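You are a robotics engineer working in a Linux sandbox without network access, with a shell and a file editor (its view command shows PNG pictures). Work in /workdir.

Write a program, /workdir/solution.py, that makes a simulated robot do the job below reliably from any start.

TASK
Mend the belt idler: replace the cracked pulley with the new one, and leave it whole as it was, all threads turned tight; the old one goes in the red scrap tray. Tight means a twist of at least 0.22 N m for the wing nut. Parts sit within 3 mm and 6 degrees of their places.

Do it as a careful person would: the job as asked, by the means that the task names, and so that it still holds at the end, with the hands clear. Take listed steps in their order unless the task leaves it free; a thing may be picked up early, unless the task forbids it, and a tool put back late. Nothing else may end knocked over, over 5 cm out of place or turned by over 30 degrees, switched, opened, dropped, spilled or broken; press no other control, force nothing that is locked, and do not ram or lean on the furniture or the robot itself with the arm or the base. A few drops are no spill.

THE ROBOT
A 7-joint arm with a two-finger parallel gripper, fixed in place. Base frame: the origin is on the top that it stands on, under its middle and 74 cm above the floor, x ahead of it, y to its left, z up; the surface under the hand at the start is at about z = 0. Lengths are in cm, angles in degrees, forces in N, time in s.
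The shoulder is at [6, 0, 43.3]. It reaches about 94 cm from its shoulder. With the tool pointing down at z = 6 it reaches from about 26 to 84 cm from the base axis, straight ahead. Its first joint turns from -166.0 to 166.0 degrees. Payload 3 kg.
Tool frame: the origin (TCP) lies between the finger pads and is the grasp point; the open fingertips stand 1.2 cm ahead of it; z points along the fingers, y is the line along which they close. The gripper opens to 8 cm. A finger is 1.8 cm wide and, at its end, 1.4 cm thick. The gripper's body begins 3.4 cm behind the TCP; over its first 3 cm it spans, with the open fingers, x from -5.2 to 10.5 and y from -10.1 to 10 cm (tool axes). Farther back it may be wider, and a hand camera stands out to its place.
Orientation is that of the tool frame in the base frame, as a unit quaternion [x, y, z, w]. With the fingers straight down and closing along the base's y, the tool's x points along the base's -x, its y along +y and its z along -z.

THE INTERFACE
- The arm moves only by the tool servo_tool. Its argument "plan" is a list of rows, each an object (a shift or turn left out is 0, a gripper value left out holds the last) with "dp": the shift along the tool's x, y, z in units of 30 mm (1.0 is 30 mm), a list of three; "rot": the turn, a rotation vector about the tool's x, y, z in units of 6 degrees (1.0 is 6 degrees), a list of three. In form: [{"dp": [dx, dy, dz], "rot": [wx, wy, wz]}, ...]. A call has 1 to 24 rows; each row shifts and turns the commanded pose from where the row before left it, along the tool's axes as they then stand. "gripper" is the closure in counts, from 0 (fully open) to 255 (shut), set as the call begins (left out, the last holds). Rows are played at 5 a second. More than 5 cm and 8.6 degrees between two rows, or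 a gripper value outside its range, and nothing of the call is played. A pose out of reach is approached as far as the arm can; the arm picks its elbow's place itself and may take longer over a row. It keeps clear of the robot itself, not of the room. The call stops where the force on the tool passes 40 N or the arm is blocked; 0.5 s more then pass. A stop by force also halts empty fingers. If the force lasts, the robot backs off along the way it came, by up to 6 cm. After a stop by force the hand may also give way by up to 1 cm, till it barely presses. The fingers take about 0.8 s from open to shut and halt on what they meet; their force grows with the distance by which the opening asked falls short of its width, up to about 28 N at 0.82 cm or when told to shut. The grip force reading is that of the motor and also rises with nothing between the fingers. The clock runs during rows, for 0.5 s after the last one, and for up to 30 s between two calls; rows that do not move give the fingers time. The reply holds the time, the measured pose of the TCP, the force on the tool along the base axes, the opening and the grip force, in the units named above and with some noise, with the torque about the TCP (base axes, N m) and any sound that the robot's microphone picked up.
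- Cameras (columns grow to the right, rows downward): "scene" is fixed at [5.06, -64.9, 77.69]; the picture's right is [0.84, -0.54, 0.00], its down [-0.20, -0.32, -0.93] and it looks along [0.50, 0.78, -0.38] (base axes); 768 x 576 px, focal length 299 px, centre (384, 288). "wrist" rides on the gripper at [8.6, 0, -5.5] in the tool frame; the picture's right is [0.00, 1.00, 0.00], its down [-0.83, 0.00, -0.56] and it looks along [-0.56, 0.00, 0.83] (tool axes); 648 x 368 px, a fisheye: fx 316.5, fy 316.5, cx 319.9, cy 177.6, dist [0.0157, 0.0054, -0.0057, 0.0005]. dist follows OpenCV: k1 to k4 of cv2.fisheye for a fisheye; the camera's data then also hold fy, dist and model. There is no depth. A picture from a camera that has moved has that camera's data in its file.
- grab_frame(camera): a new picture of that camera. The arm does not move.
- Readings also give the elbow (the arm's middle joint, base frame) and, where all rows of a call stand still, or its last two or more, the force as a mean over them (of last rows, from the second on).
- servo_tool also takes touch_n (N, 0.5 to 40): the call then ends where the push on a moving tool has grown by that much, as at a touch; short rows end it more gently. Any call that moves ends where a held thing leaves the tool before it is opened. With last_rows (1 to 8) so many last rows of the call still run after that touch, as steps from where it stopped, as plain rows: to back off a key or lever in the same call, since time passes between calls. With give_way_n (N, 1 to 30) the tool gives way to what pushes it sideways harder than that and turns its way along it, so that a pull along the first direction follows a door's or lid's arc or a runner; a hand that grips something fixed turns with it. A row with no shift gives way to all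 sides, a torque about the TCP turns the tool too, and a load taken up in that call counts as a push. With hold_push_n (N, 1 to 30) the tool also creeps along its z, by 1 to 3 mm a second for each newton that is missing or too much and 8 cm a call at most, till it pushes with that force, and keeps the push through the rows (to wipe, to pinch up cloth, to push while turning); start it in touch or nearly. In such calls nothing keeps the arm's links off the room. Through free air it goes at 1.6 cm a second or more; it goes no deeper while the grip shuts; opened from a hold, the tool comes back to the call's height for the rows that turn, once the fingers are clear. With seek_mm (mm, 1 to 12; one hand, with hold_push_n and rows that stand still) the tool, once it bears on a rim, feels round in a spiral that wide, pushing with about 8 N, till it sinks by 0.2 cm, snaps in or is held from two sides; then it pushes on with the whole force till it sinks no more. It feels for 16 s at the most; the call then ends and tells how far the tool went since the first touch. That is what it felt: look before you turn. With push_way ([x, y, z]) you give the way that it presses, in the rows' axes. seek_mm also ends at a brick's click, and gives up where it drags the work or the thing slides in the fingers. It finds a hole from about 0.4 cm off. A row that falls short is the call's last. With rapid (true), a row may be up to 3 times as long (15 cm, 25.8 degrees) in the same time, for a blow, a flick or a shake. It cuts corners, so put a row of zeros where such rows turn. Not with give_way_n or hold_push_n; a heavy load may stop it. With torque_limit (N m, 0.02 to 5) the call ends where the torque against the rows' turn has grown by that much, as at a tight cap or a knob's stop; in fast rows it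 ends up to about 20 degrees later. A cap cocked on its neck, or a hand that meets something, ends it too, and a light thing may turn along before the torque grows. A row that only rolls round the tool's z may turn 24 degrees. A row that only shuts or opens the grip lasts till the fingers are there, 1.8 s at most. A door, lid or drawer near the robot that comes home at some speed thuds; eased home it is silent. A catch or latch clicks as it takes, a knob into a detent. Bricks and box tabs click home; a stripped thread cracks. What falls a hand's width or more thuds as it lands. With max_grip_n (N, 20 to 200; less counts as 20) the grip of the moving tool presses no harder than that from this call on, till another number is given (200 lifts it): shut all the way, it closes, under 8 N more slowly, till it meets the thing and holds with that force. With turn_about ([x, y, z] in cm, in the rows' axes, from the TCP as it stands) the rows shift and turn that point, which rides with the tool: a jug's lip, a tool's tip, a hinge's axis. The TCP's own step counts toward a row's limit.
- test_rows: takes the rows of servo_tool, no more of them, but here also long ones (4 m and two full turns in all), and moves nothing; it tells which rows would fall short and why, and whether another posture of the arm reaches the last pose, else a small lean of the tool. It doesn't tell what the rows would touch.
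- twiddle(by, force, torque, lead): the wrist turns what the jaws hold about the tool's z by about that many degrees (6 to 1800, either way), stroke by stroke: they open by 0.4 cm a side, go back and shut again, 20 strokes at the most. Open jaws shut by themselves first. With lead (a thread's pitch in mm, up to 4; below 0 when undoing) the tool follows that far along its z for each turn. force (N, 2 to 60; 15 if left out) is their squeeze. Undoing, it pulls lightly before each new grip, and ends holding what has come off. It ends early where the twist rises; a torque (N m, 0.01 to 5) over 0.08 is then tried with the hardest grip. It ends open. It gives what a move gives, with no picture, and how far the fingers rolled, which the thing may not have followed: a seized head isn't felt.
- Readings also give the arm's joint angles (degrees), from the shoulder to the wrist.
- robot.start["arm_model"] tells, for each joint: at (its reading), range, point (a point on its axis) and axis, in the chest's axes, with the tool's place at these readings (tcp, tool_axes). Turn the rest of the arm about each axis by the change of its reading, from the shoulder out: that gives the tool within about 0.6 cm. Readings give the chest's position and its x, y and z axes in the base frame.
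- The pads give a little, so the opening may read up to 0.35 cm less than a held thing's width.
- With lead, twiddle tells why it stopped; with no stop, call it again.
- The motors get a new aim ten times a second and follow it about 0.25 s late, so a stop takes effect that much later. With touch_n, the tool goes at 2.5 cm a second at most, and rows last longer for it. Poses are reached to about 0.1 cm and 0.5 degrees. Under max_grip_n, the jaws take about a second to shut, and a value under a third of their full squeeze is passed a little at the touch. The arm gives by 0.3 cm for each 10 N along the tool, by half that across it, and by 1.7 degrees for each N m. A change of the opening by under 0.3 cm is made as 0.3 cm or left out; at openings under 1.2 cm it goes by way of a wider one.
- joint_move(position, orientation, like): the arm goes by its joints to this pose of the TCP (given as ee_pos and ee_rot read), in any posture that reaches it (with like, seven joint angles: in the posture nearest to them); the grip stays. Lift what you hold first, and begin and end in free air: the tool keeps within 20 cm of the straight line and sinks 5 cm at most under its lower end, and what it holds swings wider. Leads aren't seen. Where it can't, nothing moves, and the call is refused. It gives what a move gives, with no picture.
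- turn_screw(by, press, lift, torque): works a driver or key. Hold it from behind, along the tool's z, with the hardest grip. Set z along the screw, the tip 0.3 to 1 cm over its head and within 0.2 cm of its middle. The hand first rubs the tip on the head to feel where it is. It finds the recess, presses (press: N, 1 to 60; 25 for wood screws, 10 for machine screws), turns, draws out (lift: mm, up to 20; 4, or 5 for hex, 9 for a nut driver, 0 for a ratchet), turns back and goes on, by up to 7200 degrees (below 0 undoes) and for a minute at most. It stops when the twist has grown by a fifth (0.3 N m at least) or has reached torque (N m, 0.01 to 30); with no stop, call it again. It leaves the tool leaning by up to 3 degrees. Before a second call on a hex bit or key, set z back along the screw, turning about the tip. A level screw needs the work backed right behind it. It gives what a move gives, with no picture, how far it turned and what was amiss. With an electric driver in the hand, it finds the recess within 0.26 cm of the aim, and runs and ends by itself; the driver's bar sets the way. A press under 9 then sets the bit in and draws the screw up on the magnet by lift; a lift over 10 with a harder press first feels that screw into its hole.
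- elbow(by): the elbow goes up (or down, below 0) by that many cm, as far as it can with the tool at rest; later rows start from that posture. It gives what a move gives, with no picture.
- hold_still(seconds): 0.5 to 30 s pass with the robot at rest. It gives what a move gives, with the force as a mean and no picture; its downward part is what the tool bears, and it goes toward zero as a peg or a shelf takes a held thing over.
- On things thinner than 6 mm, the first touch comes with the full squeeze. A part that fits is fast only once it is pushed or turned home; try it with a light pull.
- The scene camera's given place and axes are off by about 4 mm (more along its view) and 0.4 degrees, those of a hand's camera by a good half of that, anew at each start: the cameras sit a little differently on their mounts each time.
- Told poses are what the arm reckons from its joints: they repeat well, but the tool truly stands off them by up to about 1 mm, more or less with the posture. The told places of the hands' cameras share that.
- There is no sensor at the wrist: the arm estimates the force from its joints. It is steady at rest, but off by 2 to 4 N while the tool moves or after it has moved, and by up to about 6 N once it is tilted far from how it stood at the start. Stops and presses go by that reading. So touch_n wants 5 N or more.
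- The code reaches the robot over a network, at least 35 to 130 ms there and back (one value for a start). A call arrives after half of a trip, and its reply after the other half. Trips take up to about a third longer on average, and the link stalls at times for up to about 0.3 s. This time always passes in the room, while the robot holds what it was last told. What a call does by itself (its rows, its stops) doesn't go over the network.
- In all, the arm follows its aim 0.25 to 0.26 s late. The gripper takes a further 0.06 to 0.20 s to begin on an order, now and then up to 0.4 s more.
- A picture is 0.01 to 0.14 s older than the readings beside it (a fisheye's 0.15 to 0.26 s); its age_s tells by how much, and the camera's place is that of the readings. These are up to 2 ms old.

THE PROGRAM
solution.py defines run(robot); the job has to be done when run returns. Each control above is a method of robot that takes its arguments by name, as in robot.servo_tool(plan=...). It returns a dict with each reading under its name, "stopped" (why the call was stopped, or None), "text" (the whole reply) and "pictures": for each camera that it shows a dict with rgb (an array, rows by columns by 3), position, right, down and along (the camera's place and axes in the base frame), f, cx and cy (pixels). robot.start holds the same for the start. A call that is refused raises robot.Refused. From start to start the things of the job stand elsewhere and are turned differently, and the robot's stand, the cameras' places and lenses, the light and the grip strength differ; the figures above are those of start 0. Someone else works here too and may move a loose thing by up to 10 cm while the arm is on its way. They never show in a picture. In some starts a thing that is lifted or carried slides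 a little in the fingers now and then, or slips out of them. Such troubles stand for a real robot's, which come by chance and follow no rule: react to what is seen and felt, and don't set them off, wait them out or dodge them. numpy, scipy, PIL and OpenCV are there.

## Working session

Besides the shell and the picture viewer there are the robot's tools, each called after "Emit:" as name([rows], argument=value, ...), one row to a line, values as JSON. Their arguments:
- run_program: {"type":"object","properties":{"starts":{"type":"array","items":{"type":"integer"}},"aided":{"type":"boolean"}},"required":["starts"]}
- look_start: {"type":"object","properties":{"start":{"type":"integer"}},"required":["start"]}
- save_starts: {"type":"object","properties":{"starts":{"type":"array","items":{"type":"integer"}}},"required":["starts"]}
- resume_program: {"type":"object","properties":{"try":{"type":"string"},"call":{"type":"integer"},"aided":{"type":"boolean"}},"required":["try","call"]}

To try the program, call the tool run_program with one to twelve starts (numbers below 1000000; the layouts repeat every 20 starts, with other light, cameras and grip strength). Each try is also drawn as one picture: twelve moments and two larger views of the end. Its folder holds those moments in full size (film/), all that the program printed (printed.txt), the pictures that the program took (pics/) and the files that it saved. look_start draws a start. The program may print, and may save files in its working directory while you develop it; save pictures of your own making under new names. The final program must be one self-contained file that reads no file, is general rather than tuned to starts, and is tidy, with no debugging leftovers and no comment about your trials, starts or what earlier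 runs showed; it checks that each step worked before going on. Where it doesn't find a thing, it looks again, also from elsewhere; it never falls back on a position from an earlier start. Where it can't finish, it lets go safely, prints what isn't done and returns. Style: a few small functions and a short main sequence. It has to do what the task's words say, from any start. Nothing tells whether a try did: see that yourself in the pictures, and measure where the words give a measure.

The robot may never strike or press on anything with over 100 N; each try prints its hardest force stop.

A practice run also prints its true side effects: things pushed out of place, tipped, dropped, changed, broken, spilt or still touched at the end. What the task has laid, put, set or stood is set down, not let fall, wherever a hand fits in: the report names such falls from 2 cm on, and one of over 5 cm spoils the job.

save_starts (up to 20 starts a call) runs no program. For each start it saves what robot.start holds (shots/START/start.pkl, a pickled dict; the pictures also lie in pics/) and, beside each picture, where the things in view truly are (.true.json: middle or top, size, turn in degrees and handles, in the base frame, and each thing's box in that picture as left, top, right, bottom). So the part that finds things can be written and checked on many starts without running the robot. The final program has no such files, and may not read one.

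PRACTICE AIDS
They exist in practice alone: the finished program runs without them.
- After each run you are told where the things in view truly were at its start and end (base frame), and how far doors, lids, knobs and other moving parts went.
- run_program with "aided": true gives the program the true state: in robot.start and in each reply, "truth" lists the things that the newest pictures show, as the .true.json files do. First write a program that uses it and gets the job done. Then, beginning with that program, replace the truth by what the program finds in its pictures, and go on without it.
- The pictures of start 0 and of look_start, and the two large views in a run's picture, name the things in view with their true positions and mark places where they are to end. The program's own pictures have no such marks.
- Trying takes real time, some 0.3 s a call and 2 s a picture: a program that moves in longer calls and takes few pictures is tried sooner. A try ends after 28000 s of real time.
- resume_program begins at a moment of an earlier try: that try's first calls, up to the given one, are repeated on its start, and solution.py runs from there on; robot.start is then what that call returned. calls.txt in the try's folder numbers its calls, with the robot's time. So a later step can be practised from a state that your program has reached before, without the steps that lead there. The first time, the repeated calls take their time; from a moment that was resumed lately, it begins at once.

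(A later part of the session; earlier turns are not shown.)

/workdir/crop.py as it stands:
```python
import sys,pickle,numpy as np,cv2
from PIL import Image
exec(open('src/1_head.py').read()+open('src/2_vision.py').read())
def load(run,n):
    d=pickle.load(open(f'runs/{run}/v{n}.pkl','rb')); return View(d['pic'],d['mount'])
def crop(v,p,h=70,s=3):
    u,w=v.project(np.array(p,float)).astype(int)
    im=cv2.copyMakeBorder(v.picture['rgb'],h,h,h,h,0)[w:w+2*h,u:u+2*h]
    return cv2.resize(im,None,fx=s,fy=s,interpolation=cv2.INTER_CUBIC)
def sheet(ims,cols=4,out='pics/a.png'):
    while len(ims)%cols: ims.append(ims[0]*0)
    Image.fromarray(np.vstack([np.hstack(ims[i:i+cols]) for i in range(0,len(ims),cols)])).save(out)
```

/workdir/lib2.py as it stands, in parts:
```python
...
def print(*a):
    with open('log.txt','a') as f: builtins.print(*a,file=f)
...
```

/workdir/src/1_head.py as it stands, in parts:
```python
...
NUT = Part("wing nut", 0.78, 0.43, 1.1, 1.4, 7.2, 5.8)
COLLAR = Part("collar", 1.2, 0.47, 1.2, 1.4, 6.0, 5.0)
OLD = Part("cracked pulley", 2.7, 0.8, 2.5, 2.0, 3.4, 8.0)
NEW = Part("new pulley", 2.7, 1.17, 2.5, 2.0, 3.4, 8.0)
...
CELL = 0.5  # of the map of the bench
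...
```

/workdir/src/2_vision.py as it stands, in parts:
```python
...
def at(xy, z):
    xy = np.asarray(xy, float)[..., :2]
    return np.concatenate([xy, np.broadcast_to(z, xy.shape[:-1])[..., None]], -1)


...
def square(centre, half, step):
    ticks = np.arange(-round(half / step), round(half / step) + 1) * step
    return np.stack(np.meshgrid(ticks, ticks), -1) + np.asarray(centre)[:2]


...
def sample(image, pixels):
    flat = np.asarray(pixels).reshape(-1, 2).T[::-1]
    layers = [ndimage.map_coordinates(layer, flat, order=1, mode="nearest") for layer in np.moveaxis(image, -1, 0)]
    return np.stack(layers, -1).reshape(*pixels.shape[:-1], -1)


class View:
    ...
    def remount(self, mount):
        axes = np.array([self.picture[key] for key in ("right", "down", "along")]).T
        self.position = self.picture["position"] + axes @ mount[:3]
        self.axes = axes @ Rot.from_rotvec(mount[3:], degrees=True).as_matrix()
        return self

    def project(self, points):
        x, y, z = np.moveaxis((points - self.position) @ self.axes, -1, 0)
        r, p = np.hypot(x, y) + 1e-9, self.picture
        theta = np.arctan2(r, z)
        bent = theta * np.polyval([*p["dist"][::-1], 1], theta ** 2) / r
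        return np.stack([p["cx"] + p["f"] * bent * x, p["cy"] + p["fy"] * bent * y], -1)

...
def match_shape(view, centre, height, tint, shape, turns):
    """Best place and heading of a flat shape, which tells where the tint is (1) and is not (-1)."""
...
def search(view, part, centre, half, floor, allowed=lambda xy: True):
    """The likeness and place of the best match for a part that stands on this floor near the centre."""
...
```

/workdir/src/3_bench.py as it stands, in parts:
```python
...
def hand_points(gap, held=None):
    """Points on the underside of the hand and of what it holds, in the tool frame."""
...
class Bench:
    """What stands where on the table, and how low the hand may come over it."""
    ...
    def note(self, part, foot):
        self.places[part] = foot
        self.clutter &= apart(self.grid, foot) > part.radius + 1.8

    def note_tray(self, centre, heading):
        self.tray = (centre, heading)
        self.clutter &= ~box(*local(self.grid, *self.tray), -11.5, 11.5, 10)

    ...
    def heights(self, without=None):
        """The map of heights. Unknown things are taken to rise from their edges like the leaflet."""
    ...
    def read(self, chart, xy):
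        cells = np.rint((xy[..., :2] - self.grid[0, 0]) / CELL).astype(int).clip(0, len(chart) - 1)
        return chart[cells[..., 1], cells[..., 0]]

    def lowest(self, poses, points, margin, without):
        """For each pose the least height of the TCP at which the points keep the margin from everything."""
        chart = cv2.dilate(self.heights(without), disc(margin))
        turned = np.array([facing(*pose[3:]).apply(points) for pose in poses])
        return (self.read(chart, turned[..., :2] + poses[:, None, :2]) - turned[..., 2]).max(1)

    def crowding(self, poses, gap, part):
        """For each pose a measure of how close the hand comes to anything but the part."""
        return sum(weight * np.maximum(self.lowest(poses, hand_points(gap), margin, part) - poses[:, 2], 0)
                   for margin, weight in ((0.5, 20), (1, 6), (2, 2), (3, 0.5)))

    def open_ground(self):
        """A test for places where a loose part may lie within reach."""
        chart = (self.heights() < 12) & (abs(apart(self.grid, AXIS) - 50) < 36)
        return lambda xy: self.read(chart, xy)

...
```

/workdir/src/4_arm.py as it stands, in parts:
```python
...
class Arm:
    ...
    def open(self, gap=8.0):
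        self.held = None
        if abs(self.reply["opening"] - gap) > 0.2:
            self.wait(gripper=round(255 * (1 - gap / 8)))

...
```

```bash
cd /workdir; for d in runs/021*; do echo $d $(grep -o 'j3 [-0-9.]*' $d/log.txt | awk '{printf "%d ", $2}'); done; grep -v "best_pose" runs/021_start40/log.txt | sed -n '40,150p' | cut -c1-220
```

```text
runs/021_start31 -25 -35 -36 -36 -37 -37 -38 -38 -38 -39 -39 -40 -12 -39 -8 -31 -25 -13 -14 -30 -11 -11 -11 -11 -5 16 -11 -11 -11 -11 -10 -8 0 8 8 8 8 8 8 7 7 8 7 8 7 7 -18 7 -18 -19 -20 7 -1 -1 -2 -2
runs/021_start32 -10 -19 -20 -20 -20 -20 -20 -20 -20 -21 -21 10 -20 11 -18 6 -8 -5 -3 15 0 -4 0 -5 -4 7 12 12 12 12 11 11 11 11 10 11 11 11 11 11 10 10 10 -20 10 -20 9 6 5 5 5
runs/021_start33 -19 -27 -26 -27 -27 -27 -27 -27 -28 -28 -29 -28 2 -29 2 -20 -33 -20 -13 -15 -17 -6 -4 -4 -5 -4 20 15 5 5 5 5 5 5 5 6 4 4 4 5 5 4 -27 4 -27 -27 4 -6 -6 -7 -7
runs/021_start34 -33 -39 -40 -40 -40 -40 -41 -41 -41 -41 -42 -14 -42 -14 -42 -15 -37 -24 -39 -49 0 -4 -3 0 -4 -4 5 4 4 5 5 5 5 5 5 5 5 4 3 4 4 -27 3 -28 -29 -29 -29 -30 -30 -30 -31
runs/021_start35 -29 -36 -36 -37 -38 -37 -38 -38 -39 -39 -40 -40 -40 -12 -35 -19 -129 -132 -124 -124 -124 -124 -124 -124 -124 -124 -124 -124 -124 -124 -124 -124 -124 -124
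runs/021_start36 -22 -30 -30 -30 -30 -30 -31 -31 -31 -32 -32 -33 -2 -32 -2 -24 -2 -22 -22 -20 -21 -12 -12 -12 -7 1 -13 -13 -13 -13 -12 -10 1 14 14 14 14 12 13 13 13 14 13 13 13 12 13 12 13 13 -16 13 -16 -16 -17 -17 -17 -18 -18 -19 -19 -19 -20
runs/021_start37 -14 -23 -24 -24 -25 -25 -25 -25 -25 -26 -26 -25 -26 -27 0 -15 6 -1 -6 -2 -2 22 -4 -3 4 15 15 15 15 14 14 14 14 14 14 14 14 15 14 14 14 14 -15 14 -15 -15 14 10 10 9 9 9
runs/021_start38 -15 -23 -23 -23 -23 -23 -24 -23 -24 -24 -24 -25 7 -24 0 -17 -1 -13 -17 10 -6 -5 -1 -8 -7 4 14 14 14 14 13 13 13 14 14 13 14 13 14 13 13 14 13 -18 14 -18 -19 -19 -19 -20 -20 -21 -21 -21 -22 -22 -22
runs/021_start39 -31 -43 -43 -43 -44 -44 -45 -45 -45 -46 -46 -47 -47 -23 -21 -28 -111 -129 -105 -105 -105 -105 -105 -105 -105 -105
runs/021_start40 -26 -34 -34 -34 -35 -35 -35 -35 -36 -36 -37 -37 -37 -37 -10 -30 -32 -25 -32 -26 -24 -10 -15 0 0 -2 0 5 7 6 7 7 7 7 7 8 8 8 8 8 8 -17 8 -17 -17 -18 -17 -18 -18 -18 -18 -18 -18
runs/021_start41 -24 -31 -31 -32 -33 -33 -33 -34 -33 -33 -34 -35 -35 -35 -6 -28 -34 -25 -31 1 -18 -10 -10 -10 -7 -15 -7 2 12 12 12 12 10 10 10 10 10 10 9 9 10 9 9 9 9 -21 9 -20 -21 -21 -21 -22 -23 -24 -24 -24 -25 9 8 8 7 7 7 6 6 5 5 5 4 4 1 1 1 0 0 0 0
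runs/021_start48 -11 -18 -19 -19 -20 -19 -20 -20 -20 -20 -19 -20 -20 -20 2 -14 -4 -4 3 3 1 0 -3 -3 5 21 14 14 14 13 13 13 13 14 13 13 13 13 13 13 13 13 -18 -18 12 -18 -19 -19 -20 -20 -21 -21 -21
  . servo {'gripper': 255} t 191.3 [56.47, 21.13, 9.36] F [-0.3, -1.8, -0.2] T -0.02 op 1.62 j3 -37.2 []
  . servo {'gripper': 255} t 200.2 [56.49, 21.16, 9.39] F [0.6, -1.0, 1.2] T 0.08 op 1.62 j3 -37.8 []
> set_down(arr) #131
 . servo {} t 208.1 [57.57, 14.09, 6.34] F [1.6, 0.2, 1.2] T 0.13 op 0.0 j3 -10.0 ['stopped in row 4: the held thing left the tool; the commande']
 !! set_down Trouble the wing nut slipped
> find(wing nut) #134
 = search(v14,wing nut,[57.57, 14.09, 0.0],14,0) -> (0.83,[53.32, 10.19, 0.0])
 = search(v14,wing nut,[57.57, 14.09, 0.0],14,1.50) -> (0.60,[53.5, 9.61, 1.5])
= find -> ([53.32, 10.19, 0.0],v14)
> find(collar) #140
 = spot_on_stud(v15,collar) -> [56.51, 21.12, 6.08]
= find -> ([56.51, 21.12, 6.08],v15)
> take_off(collar,[56.51, 21.12, 6.08],v15) #144
 . servo {'gripper': 255} t 229.4 [56.52, 21.12, 7.51] F [0.0, -0.6, 0.8] T 0.11 op 2.31 j3 -30.1 []
> set_down(arr) #150
 . servo {'touch_n': 7} t 242.1 [69.07, 28.56, 1.47] F [-0.3, 0.4, 1.8] T 0.29 op 2.31 j3 -32.0 ['stopped in row 3: the force on the tool changed by as much a']
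> find(collar) #156
 = search(v16,collar,[69.01, 28.62, 0.0],14,0) -> (0.93,[68.98, 28.65, 0.0])
 = search(v16,collar,[69.01, 28.62, 0.0],14,1.50) -> (0.82,[68.23, 28.86, 1.5])
= find -> ([68.98, 28.65, 0.0],v16)
> find_tray() #162
 = match_shape(v17,[61.22, 9.74, 42.0],3) -> (0.93,[76.42, 12.54],155)
> find(cracked pulley) #166
 = spot_on_stud(v18,cracked pulley) -> [56.51, 21.12, 3.4]
= find -> ([56.51, 21.12, 3.4],v18)
> take_off(cracked pulley,[56.51, 21.12, 3.4],v18) #170
 . servo {'gripper': 255} t 270.8 [56.5, 21.13, 5.43] F [0.5, -0.3, -0.4] T 0.02 op 5.31 j3 -25.6 []
 . servo {} t 275.5 [56.53, 21.14, 11.01] F [-0.9, 0.0, -0.4] T 0.06 op 2.67 j3 -32.0 ['stopped in row 19: the held thing left the tool; the command']
 !! take_off Trouble the cracked pulley slipped
> set_down(arr) #175
 !! set_down Trouble the cracked pulley slipped
> find(cracked pulley) #177
 = spot_on_stud(v19,cracked pulley) -> [56.51, 21.12, 3.4]
= find -> ([56.51, 21.12, 3.4],v19)
> take_off(cracked pulley,[56.51, 21.12, 3.4],v19) #182
 . servo {'gripper': 255} t 288.4 [56.53, 21.09, 5.43] F [-0.4, -0.1, -0.6] T 0.07 op 5.21 j3 -26.1 []
> set_down(arr,(0,15,-15)) #187
 . servo {'touch_n': 7} t 304.8 [76.55, 12.63, 2.41] F [0.3, -0.8, -0.1] T 0.0 op 5.21 j3 -24.1 ['stopped in row 1: the force on the tool changed by as much a']
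> find(cracked pulley) #195
 = search(v21,cracked pulley,[76.42, 12.54, 0.4],14,0) -> (0.84,[76.65, 12.57, 0.0])
 = search(v21,cracked pulley,[76.42, 12.54, 0.4],14,1.50) -> (0.57,[75.75, 11.99, 1.5])
 = search(v21,cracked pulley,[76.65, 12.57, 0.0],2.50,0.40) -> (0.85,[76.45, 12.46, 0.4])
= find -> ([76.45, 12.46, 0.4],v21)
> find(new pulley) #201
 = search(v22,new pulley,[32.04, 9.59, 0.0],14,0) -> (0.98,[32.03, 9.58, 0.0])
 = search(v22,new pulley,[32.04, 9.59, 0.0],14,1.50) -> (0.57,[31.45, 9.01, 1.5])
= find -> ([32.03, 9.58, 0.0],v22)
> pick_up(new pulley,[32.03, 9.58, 0.0],v22) #205
 = search(v23,new pulley,[32.03, 9.58, 0.0],1.50,0.00) -> (0.97,[31.96, 9.58, 0.0])
 . servo {'gripper': 255} t 333.2 [31.95, 9.58, 2.13] F [0.1, 0.2, 0.9] T 0.1 op 5.25 j3 -10.4 []
> put_on_stud() #218
 . elbow {'by': 20} t 340.3 [56.53, 21.08, 11.55] F [-0.3, -0.4, -0.6] T 0.0 op 5.25 j3 -15.8 ['out of reach, approached as far as the arm can: row 1']
 . elbow {'by': 20} t 341.6 [56.49, 21.12, 11.54] F [0.1, 0.8, -1.0] T 0.18 op 5.25 j3 -0.3 ['out of reach, approached as far as the arm can: row 1']
 . servo {'touch_n': 7} t 353.2 [56.54, 21.14, 5.56] F [0.9, -0.6, -1.4] T 0.13 op 5.25 j3 -0.3 ['stopped in row 20: the force on the tool changed by as much ']
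> find(new pulley) #227
 = spot_on_stud(v24,new pulley) -> [56.51, 21.12, 3.4]
= find -> ([56.51, 21.12, 3.4],v24)
> find(collar) #231
 = search(v25,collar,[68.98, 28.65, 0.0],14,0) -> (0.94,[69.03, 28.64, 0.0])
 = search(v25,collar,[68.98, 28.65, 0.0],14,1.50) -> (0.83,[68.27, 28.83, 1.5])
= find -> ([69.03, 28.64, 0.0],v25)
> pick_up(collar,[69.03, 28.64, 0.0],v25) #235
 = search(v26,collar,[69.03, 28.64, 0.0],1.50,0.00) -> (0.92,[69.01, 28.65, 0.0])
 . servo {'gripper': 255} t 374.4 [69.02, 28.68, 1.39] F [0.3, 0.4, -0.2] T 0.05 op 2.34 j3 -2.1 []
> put_on_stud() #245
 . servo {'touch_n': 7} t 386.7 [56.57, 21.12, 7.41] F [-0.2, -0.2, 0.2] T 0.05 op 2.34 j3 0.2 ['stopped in row 3: the force on the tool changed by as much a']
> find(collar) #252
 = spot_on_stud(v27,collar) -> [56.51, 21.12, 6.0]
= find -> ([56.51, 21.12, 6.0],v27)
> find(wing nut) #257
 = search(v28,wing nut,[53.32, 10.19, 0.0],14,0) -> (0.82,[53.37, 10.21, 0.0])
 = search(v28,wing nut,[53.32, 10.19, 0.0],14,1.50) -> (0.71,[53.16, 9.46, 1.5])
= find -> ([53.37, 10.21, 0.0],v28)
> pick_up(wing nut,[53.37, 10.21, 0.0],v28) #261
 = wing_heading(v28,[53.37, 10.21, 0.0]) -> 159
 = search(v29,wing nut,[53.37, 10.21, 0.0],1.50,0.00) -> (0.78,[53.33, 10.16, 0.0])
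 . servo {'gripper': 255} t 413.9 [53.33, 10.12, 1.41] F [0.0, -0.4, 0.0] T -0.16 op 1.62 j3 5.1 []
> put_on_stud(157.69) #272
 . servo {'touch_n': 7} t 430.4 [56.49, 21.13, 9.45] F [0.4, -0.2, 0.3] T 0.1 op 1.62 j3 7.1 ['stopped in row 13: the force on the tool changed by as much ']
 . servo {'hold_push_n': 10, 'seek_mm': 5} t 436.1 [56.48, 21.13, 9.44] F [0.4, -0.1, 0.1] T 0.12 op 1.62 j3 6.6 ['the tool went since the first touch: [-0.01, 0.0, -0.01]', 'stopped in row 3: it sank and bears again, or
> screw_on() #283
 . servo {'gripper': 255} t 441.2 [56.5, 21.13, 9.3] F [0.6, 0.3, -0.1] T 0.12 op 1.62 j3 7.0 []
 . servo {'gripper': 255} t 451.5 [56.5, 21.12, 9.25] F [0.3, 0.6, 0.5] T 0.02 op 1.62 j3 7.0 []
 . servo {'gripper': 255} t 462.0 [56.49, 21.14, 9.16] F [-1.0, -1.6, -0.6] T 0.07 op 1.62 j3 7.4 []
 . servo {'gripper': 255} t 472.1 [56.49, 21.14, 9.16] F [-0.2, 1.3, 1.3] T 0.05 op 1.62 j3 7.6 []
 . servo {'gripper': 255} t 481.8 [56.52, 21.14, 9.04] F [-2.5, 0.5, 0.0] T 0.04 op 1.62 j3 7.9 []
 . servo {'gripper': 255} t 491.5 [56.55, 21.1, 9.02] F [-0.9, -1.9, 0.8] T -0.01 op 1.62 j3 8.3 []
 . servo {'gripper': 255} t 501.7 [56.55, 21.12, 8.89] F [-1.0, 1.3, 0.2] T 0.04 op 1.62 j3 8.4 []
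 . servo {'gripper': 255} t 511.8 [56.49, 21.14, 8.86] F [-3.1, 0.7, 0.9] T 0.11 op 1.62 j3 8.5 []
 . servo {'gripper': 255} t 521.2 [56.55, 21.11, 8.79] F [-2.2, -0.2, 0.4] T 0.14 op 1.62 j3 8.6 []
 . servo {'gripper': 255} t 531.1 [56.52, 21.12, 8.8] F [-2.1, 0.6, -0.6] T 0.01 op 1.62 j3 8.5 []
 . servo {'gripper': 255} t 540.8 [56.56, 21.11, 8.72] F [-0.5, -0.3, 0.3] T 0.01 op 1.62 j3 8.7 []
 > draw_tight() #338
  . servo {} t 546.1 [56.32, 21.21, 8.7] F [-6.9, 1.7, 3.9] T 0.0 op 1.62 j3 -17.5 []
 = draw_tight -> False
 . servo {'gripper': 255} t 553.4 [56.5, 21.13, 8.72] F [-1.8, -1.7, 1.5] T 0.09 op 1.62 j3 8.4 []
 > draw_tight() #344
  . servo {} t 559.4 [56.4, 21.16, 8.77] F [-4.2, 0.2, 6.3] T 0.36 op 1.68 j3 -17.4 []
  . servo {} t 560.3 [56.41, 21.15, 8.78] F [-4.3, -0.3, 6.6] T 0.31 op 1.68 j3 -17.7 []
  . servo {} t 561.1 [56.42, 21.14, 8.78] F [-5.1, -0.3, 6.7] T 0.35 op 1.72 j3 -18.1 []
  . servo {} t 561.9 [56.42, 21.13, 8.78] F [-5.2, -1.0, 6.4] T 0.43 op 1.72 j3 -17.7 []
  . servo {} t 562.8 [56.41, 21.13, 8.77] F [-4.8, -1.2, 6.4] T 0.36 op 1.72 j3 -18.1 []
  . servo {} t 563.6 [56.41, 21.13, 8.77] F [-5.0, -0.9, 6.4] T 0.55 op 1.72 j3 -18.5 []
  . servo {} t 564.4 [56.4, 21.13, 8.76] F [-5.4, -0.7, 6.2] T 0.53 op 1.75 j3 -18.1 []
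  . servo {} t 565.2 [56.39, 21.13, 8.75] F [-5.0, -0.1, 6.8] T 0.47 op 1.75 j3 -18.2 []
  . servo {} t 566.1 [56.38, 21.14, 8.75] F [-5.8, -0.5, 6.8] T 0.59 op 1.78 j3 -18.3 []
  . servo {} t 566.9 [56.38, 21.14, 8.74] F [-4.9, -1.0, 7.8] T 0.56 op 1.78 j3 -18.3 []
 = draw_tight -> True
> find(wing nut) #355
 !! find Refused row 1 steps farther than a row can; nothing moved
```

View /workdir/runs/021_start35/film.png

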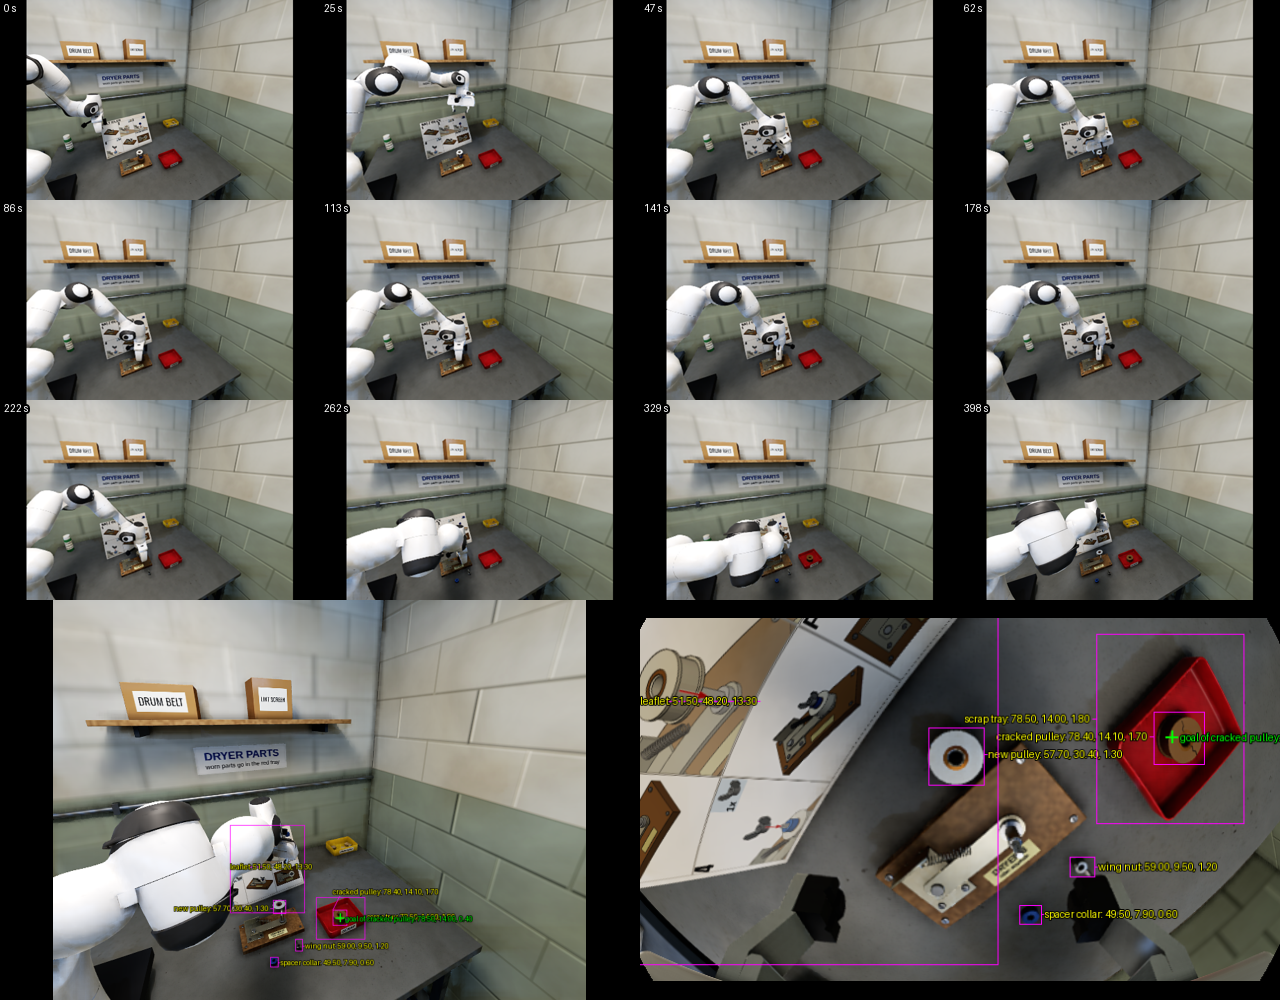

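View /workdir/runs/021_start39/film.png

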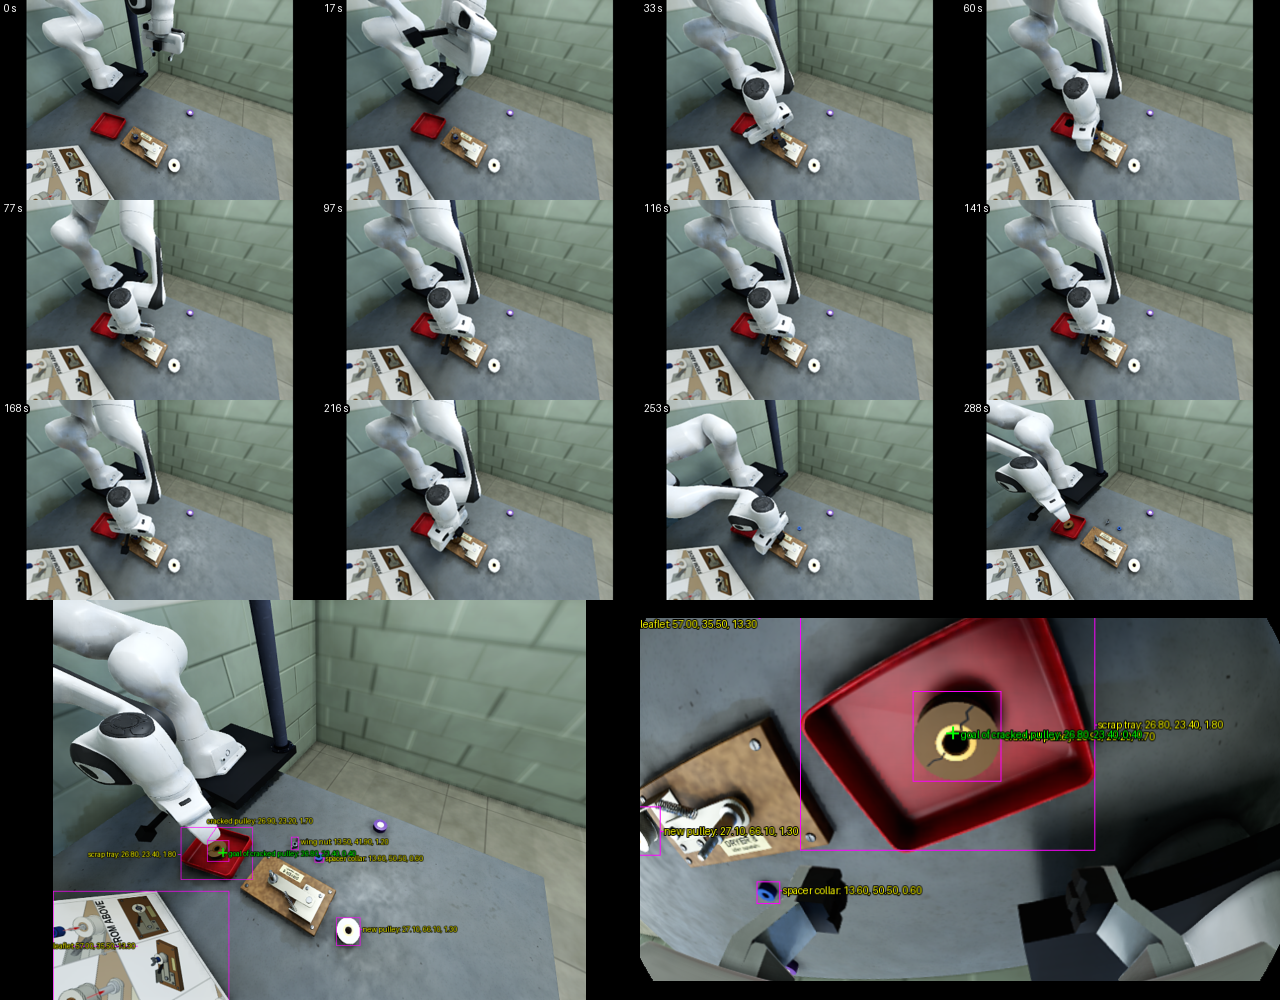

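```bash
cd /workdir; grep "best_pose(wing" runs/021_start40/log.txt | tail -2; grep -B3 -A4 "has moved" runs/021_start3[178]/log.txt | grep search | cut -c1-150
cat > mkb.py <<'E'
exec(open('crop.py').read()); exec(open('src/3_bench.py').read())
import re
def bench_of(run):
    t=open(f'runs/{run}/log.txt').read()
    stud=np.array(eval(re.search(r'= measure_stud -> (.*)',t).group(1)))
    m=re.findall(r'match_shape\(v(\d+),.*,1.50\) -> \(.*,(\d+)\)',t)[-1]; n=int(m[0]); heading=int(m[1])
    mount=pickle.load(open(f'runs/{run}/v{n+11}.pkl','rb'))['mount']
    views=[load(run,n+k).remount(mount) for k in range(1,5)]
    b=Bench(views,stud,heading)
    s,c,h=max((match_shape(v,v.position,3,redness,tray_shape,range(0,180,5)) for v in views),key=lambda f:f[0]); b.note_tray(c,h)
    s,f=max((search(v,NEW,stud,55,0,b.open_ground()) for v in views),key=lambda f:f[0]); b.note(NEW,f)
    return b,views
def show(b,half=40,s=6):
    h=b.heights(); n=len(h)//2; k=int(half/CELL)
    im=cv2.applyColorMap((np.sqrt(h/27)*255).astype(np.uint8),cv2.COLORMAP_TURBO)[n-k:n+k,n-k:n+k,::-1][::-1]
    return cv2.resize(im,None,fx=s/2,fy=s/2,interpolation=0)
def ortho(v,b,half=40,s=6):
    g=square(b.stud,half,2*CELL/s)[:-1,:-1]
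    return sample(v.picture['rgb'].astype(np.float32),v.project(at(g,0))).astype(np.uint8)[::-1]
E
cat > t9.py <<'E'
exec(open('mkb.py').read())
b,views=bench_of('021_start35')
for p in (NUT,COLLAR,OLD): b.places.pop(p)
f=b.places[NEW]
for tilt in (0,15,25,-15):
    poses=np.array([(*f[:2],2,y,tilt) for y in range(0,360,15)],float)
    print(tilt,b.crowding(poses,8,NEW).round().astype(int))
    print('   ',(b.lowest(poses,hand_points(8),.5,NEW)-2).round(1))
sheet([show(b)]+[ortho(v,b) for v in views[:2]],3)
E
python3 t9.py
```

```text
 = best_pose(wing nut,([53.32, 10.19, 0.0]),5.80) -> [53.32, 10.19, 1.4, 75.0, 0.0]
 = best_pose(wing nut,([53.37, 10.21, 0.0]),5.80,[139, 319, 179, 359]) -> [53.37, 10.21, 1.4, -41.0, 15.0]
runs/021_start31/log.txt- = search(v25,collar,[45.36, 46.0, 0.0],1.50,0.00) -> (0.02,[46.18, 45.12, 0.0])
runs/021_start31/log.txt- = search(v26,collar,[45.36, 46.0, 0.0],14,0) -> (0.89,[37.71, 49.31, 0.0])
runs/021_start31/log.txt- = search(v26,collar,[45.36, 46.0, 0.0],14,1.50) -> (0.75,[39.14, 49.22, 1.5])
runs/021_start37/log.txt- = search(v25,collar,[45.23, 52.72, 0.0],1.50,0.00) -> (0.02,[45.74, 51.54, 0.0])
runs/021_start37/log.txt- = search(v26,collar,[45.23, 52.72, 0.0],14,0) -> (0.94,[43.55, 62.45, 0.0])
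runs/021_start37/log.txt- = search(v26,collar,[45.23, 52.72, 0.0],14,1.50) -> (0.86,[44.45, 61.73, 1.5])
runs/021_start38/log.txt- = search(v25,collar,[49.45, 12.98, 0.0],1.50,0.00) -> (0.01,[49.59, 12.57, 0.0])
runs/021_start38/log.txt- = search(v26,collar,[49.45, 12.98, 0.0],14,0) -> (0.90,[45.89, 17.34, 0.0])
runs/021_start38/log.txt- = search(v26,collar,[49.45, 12.98, 0.0],14,1.50) -> (0.83,[45.52, 16.57, 1.5])
0 [ 94 136 180 142  92  85  84  84  82  89 186 140 103 110 103  61 155 180
 121 172 180 121  92 110]
    [3.  4.1 5.6 4.3 3.  3.  3.  3.  2.7 2.7 5.9 4.2 3.  3.2 3.  1.5 4.8 5.6
 3.6 5.4 5.6 3.6 3.  3.2]
15 [ 93 153 229 221 143  91  70  83  89 163 223 223 143 122 128  44  73  84
  45  83  75 126 117 106]
    [2.9 4.7 7.3 7.1 4.3 2.9 2.4 2.9 2.9 5.1 7.1 7.1 4.3 4.  4.4 0.9 2.4 2.9
 1.  2.9 2.4 4.4 4.  3.3]
25 [101 182 297 251 212 101  65  85 121 193 292 253 173 142 156  66  66  86
  59  86  91 156 140 108]
    [3.  5.7 9.7 8.1 6.7 3.  2.2 3.  3.6 6.1 9.6 8.2 5.4 4.9 5.5 1.  2.2 3.
 1.6 3.  2.2 5.5 4.9 3.7]
-15 [113 122 105  84 155 157 157 155  92  73 122 109  92 164 168 145 236 299
 239 288 260 253 164 168]
    [3.3 3.9 3.  1.9 5.4 5.4 5.4 5.4 2.4 2.4 3.9 3.2 2.9 5.1 5.2 4.4 7.7 9.8
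 7.7 9.5 8.4 8.2 5.1 5.2]
```

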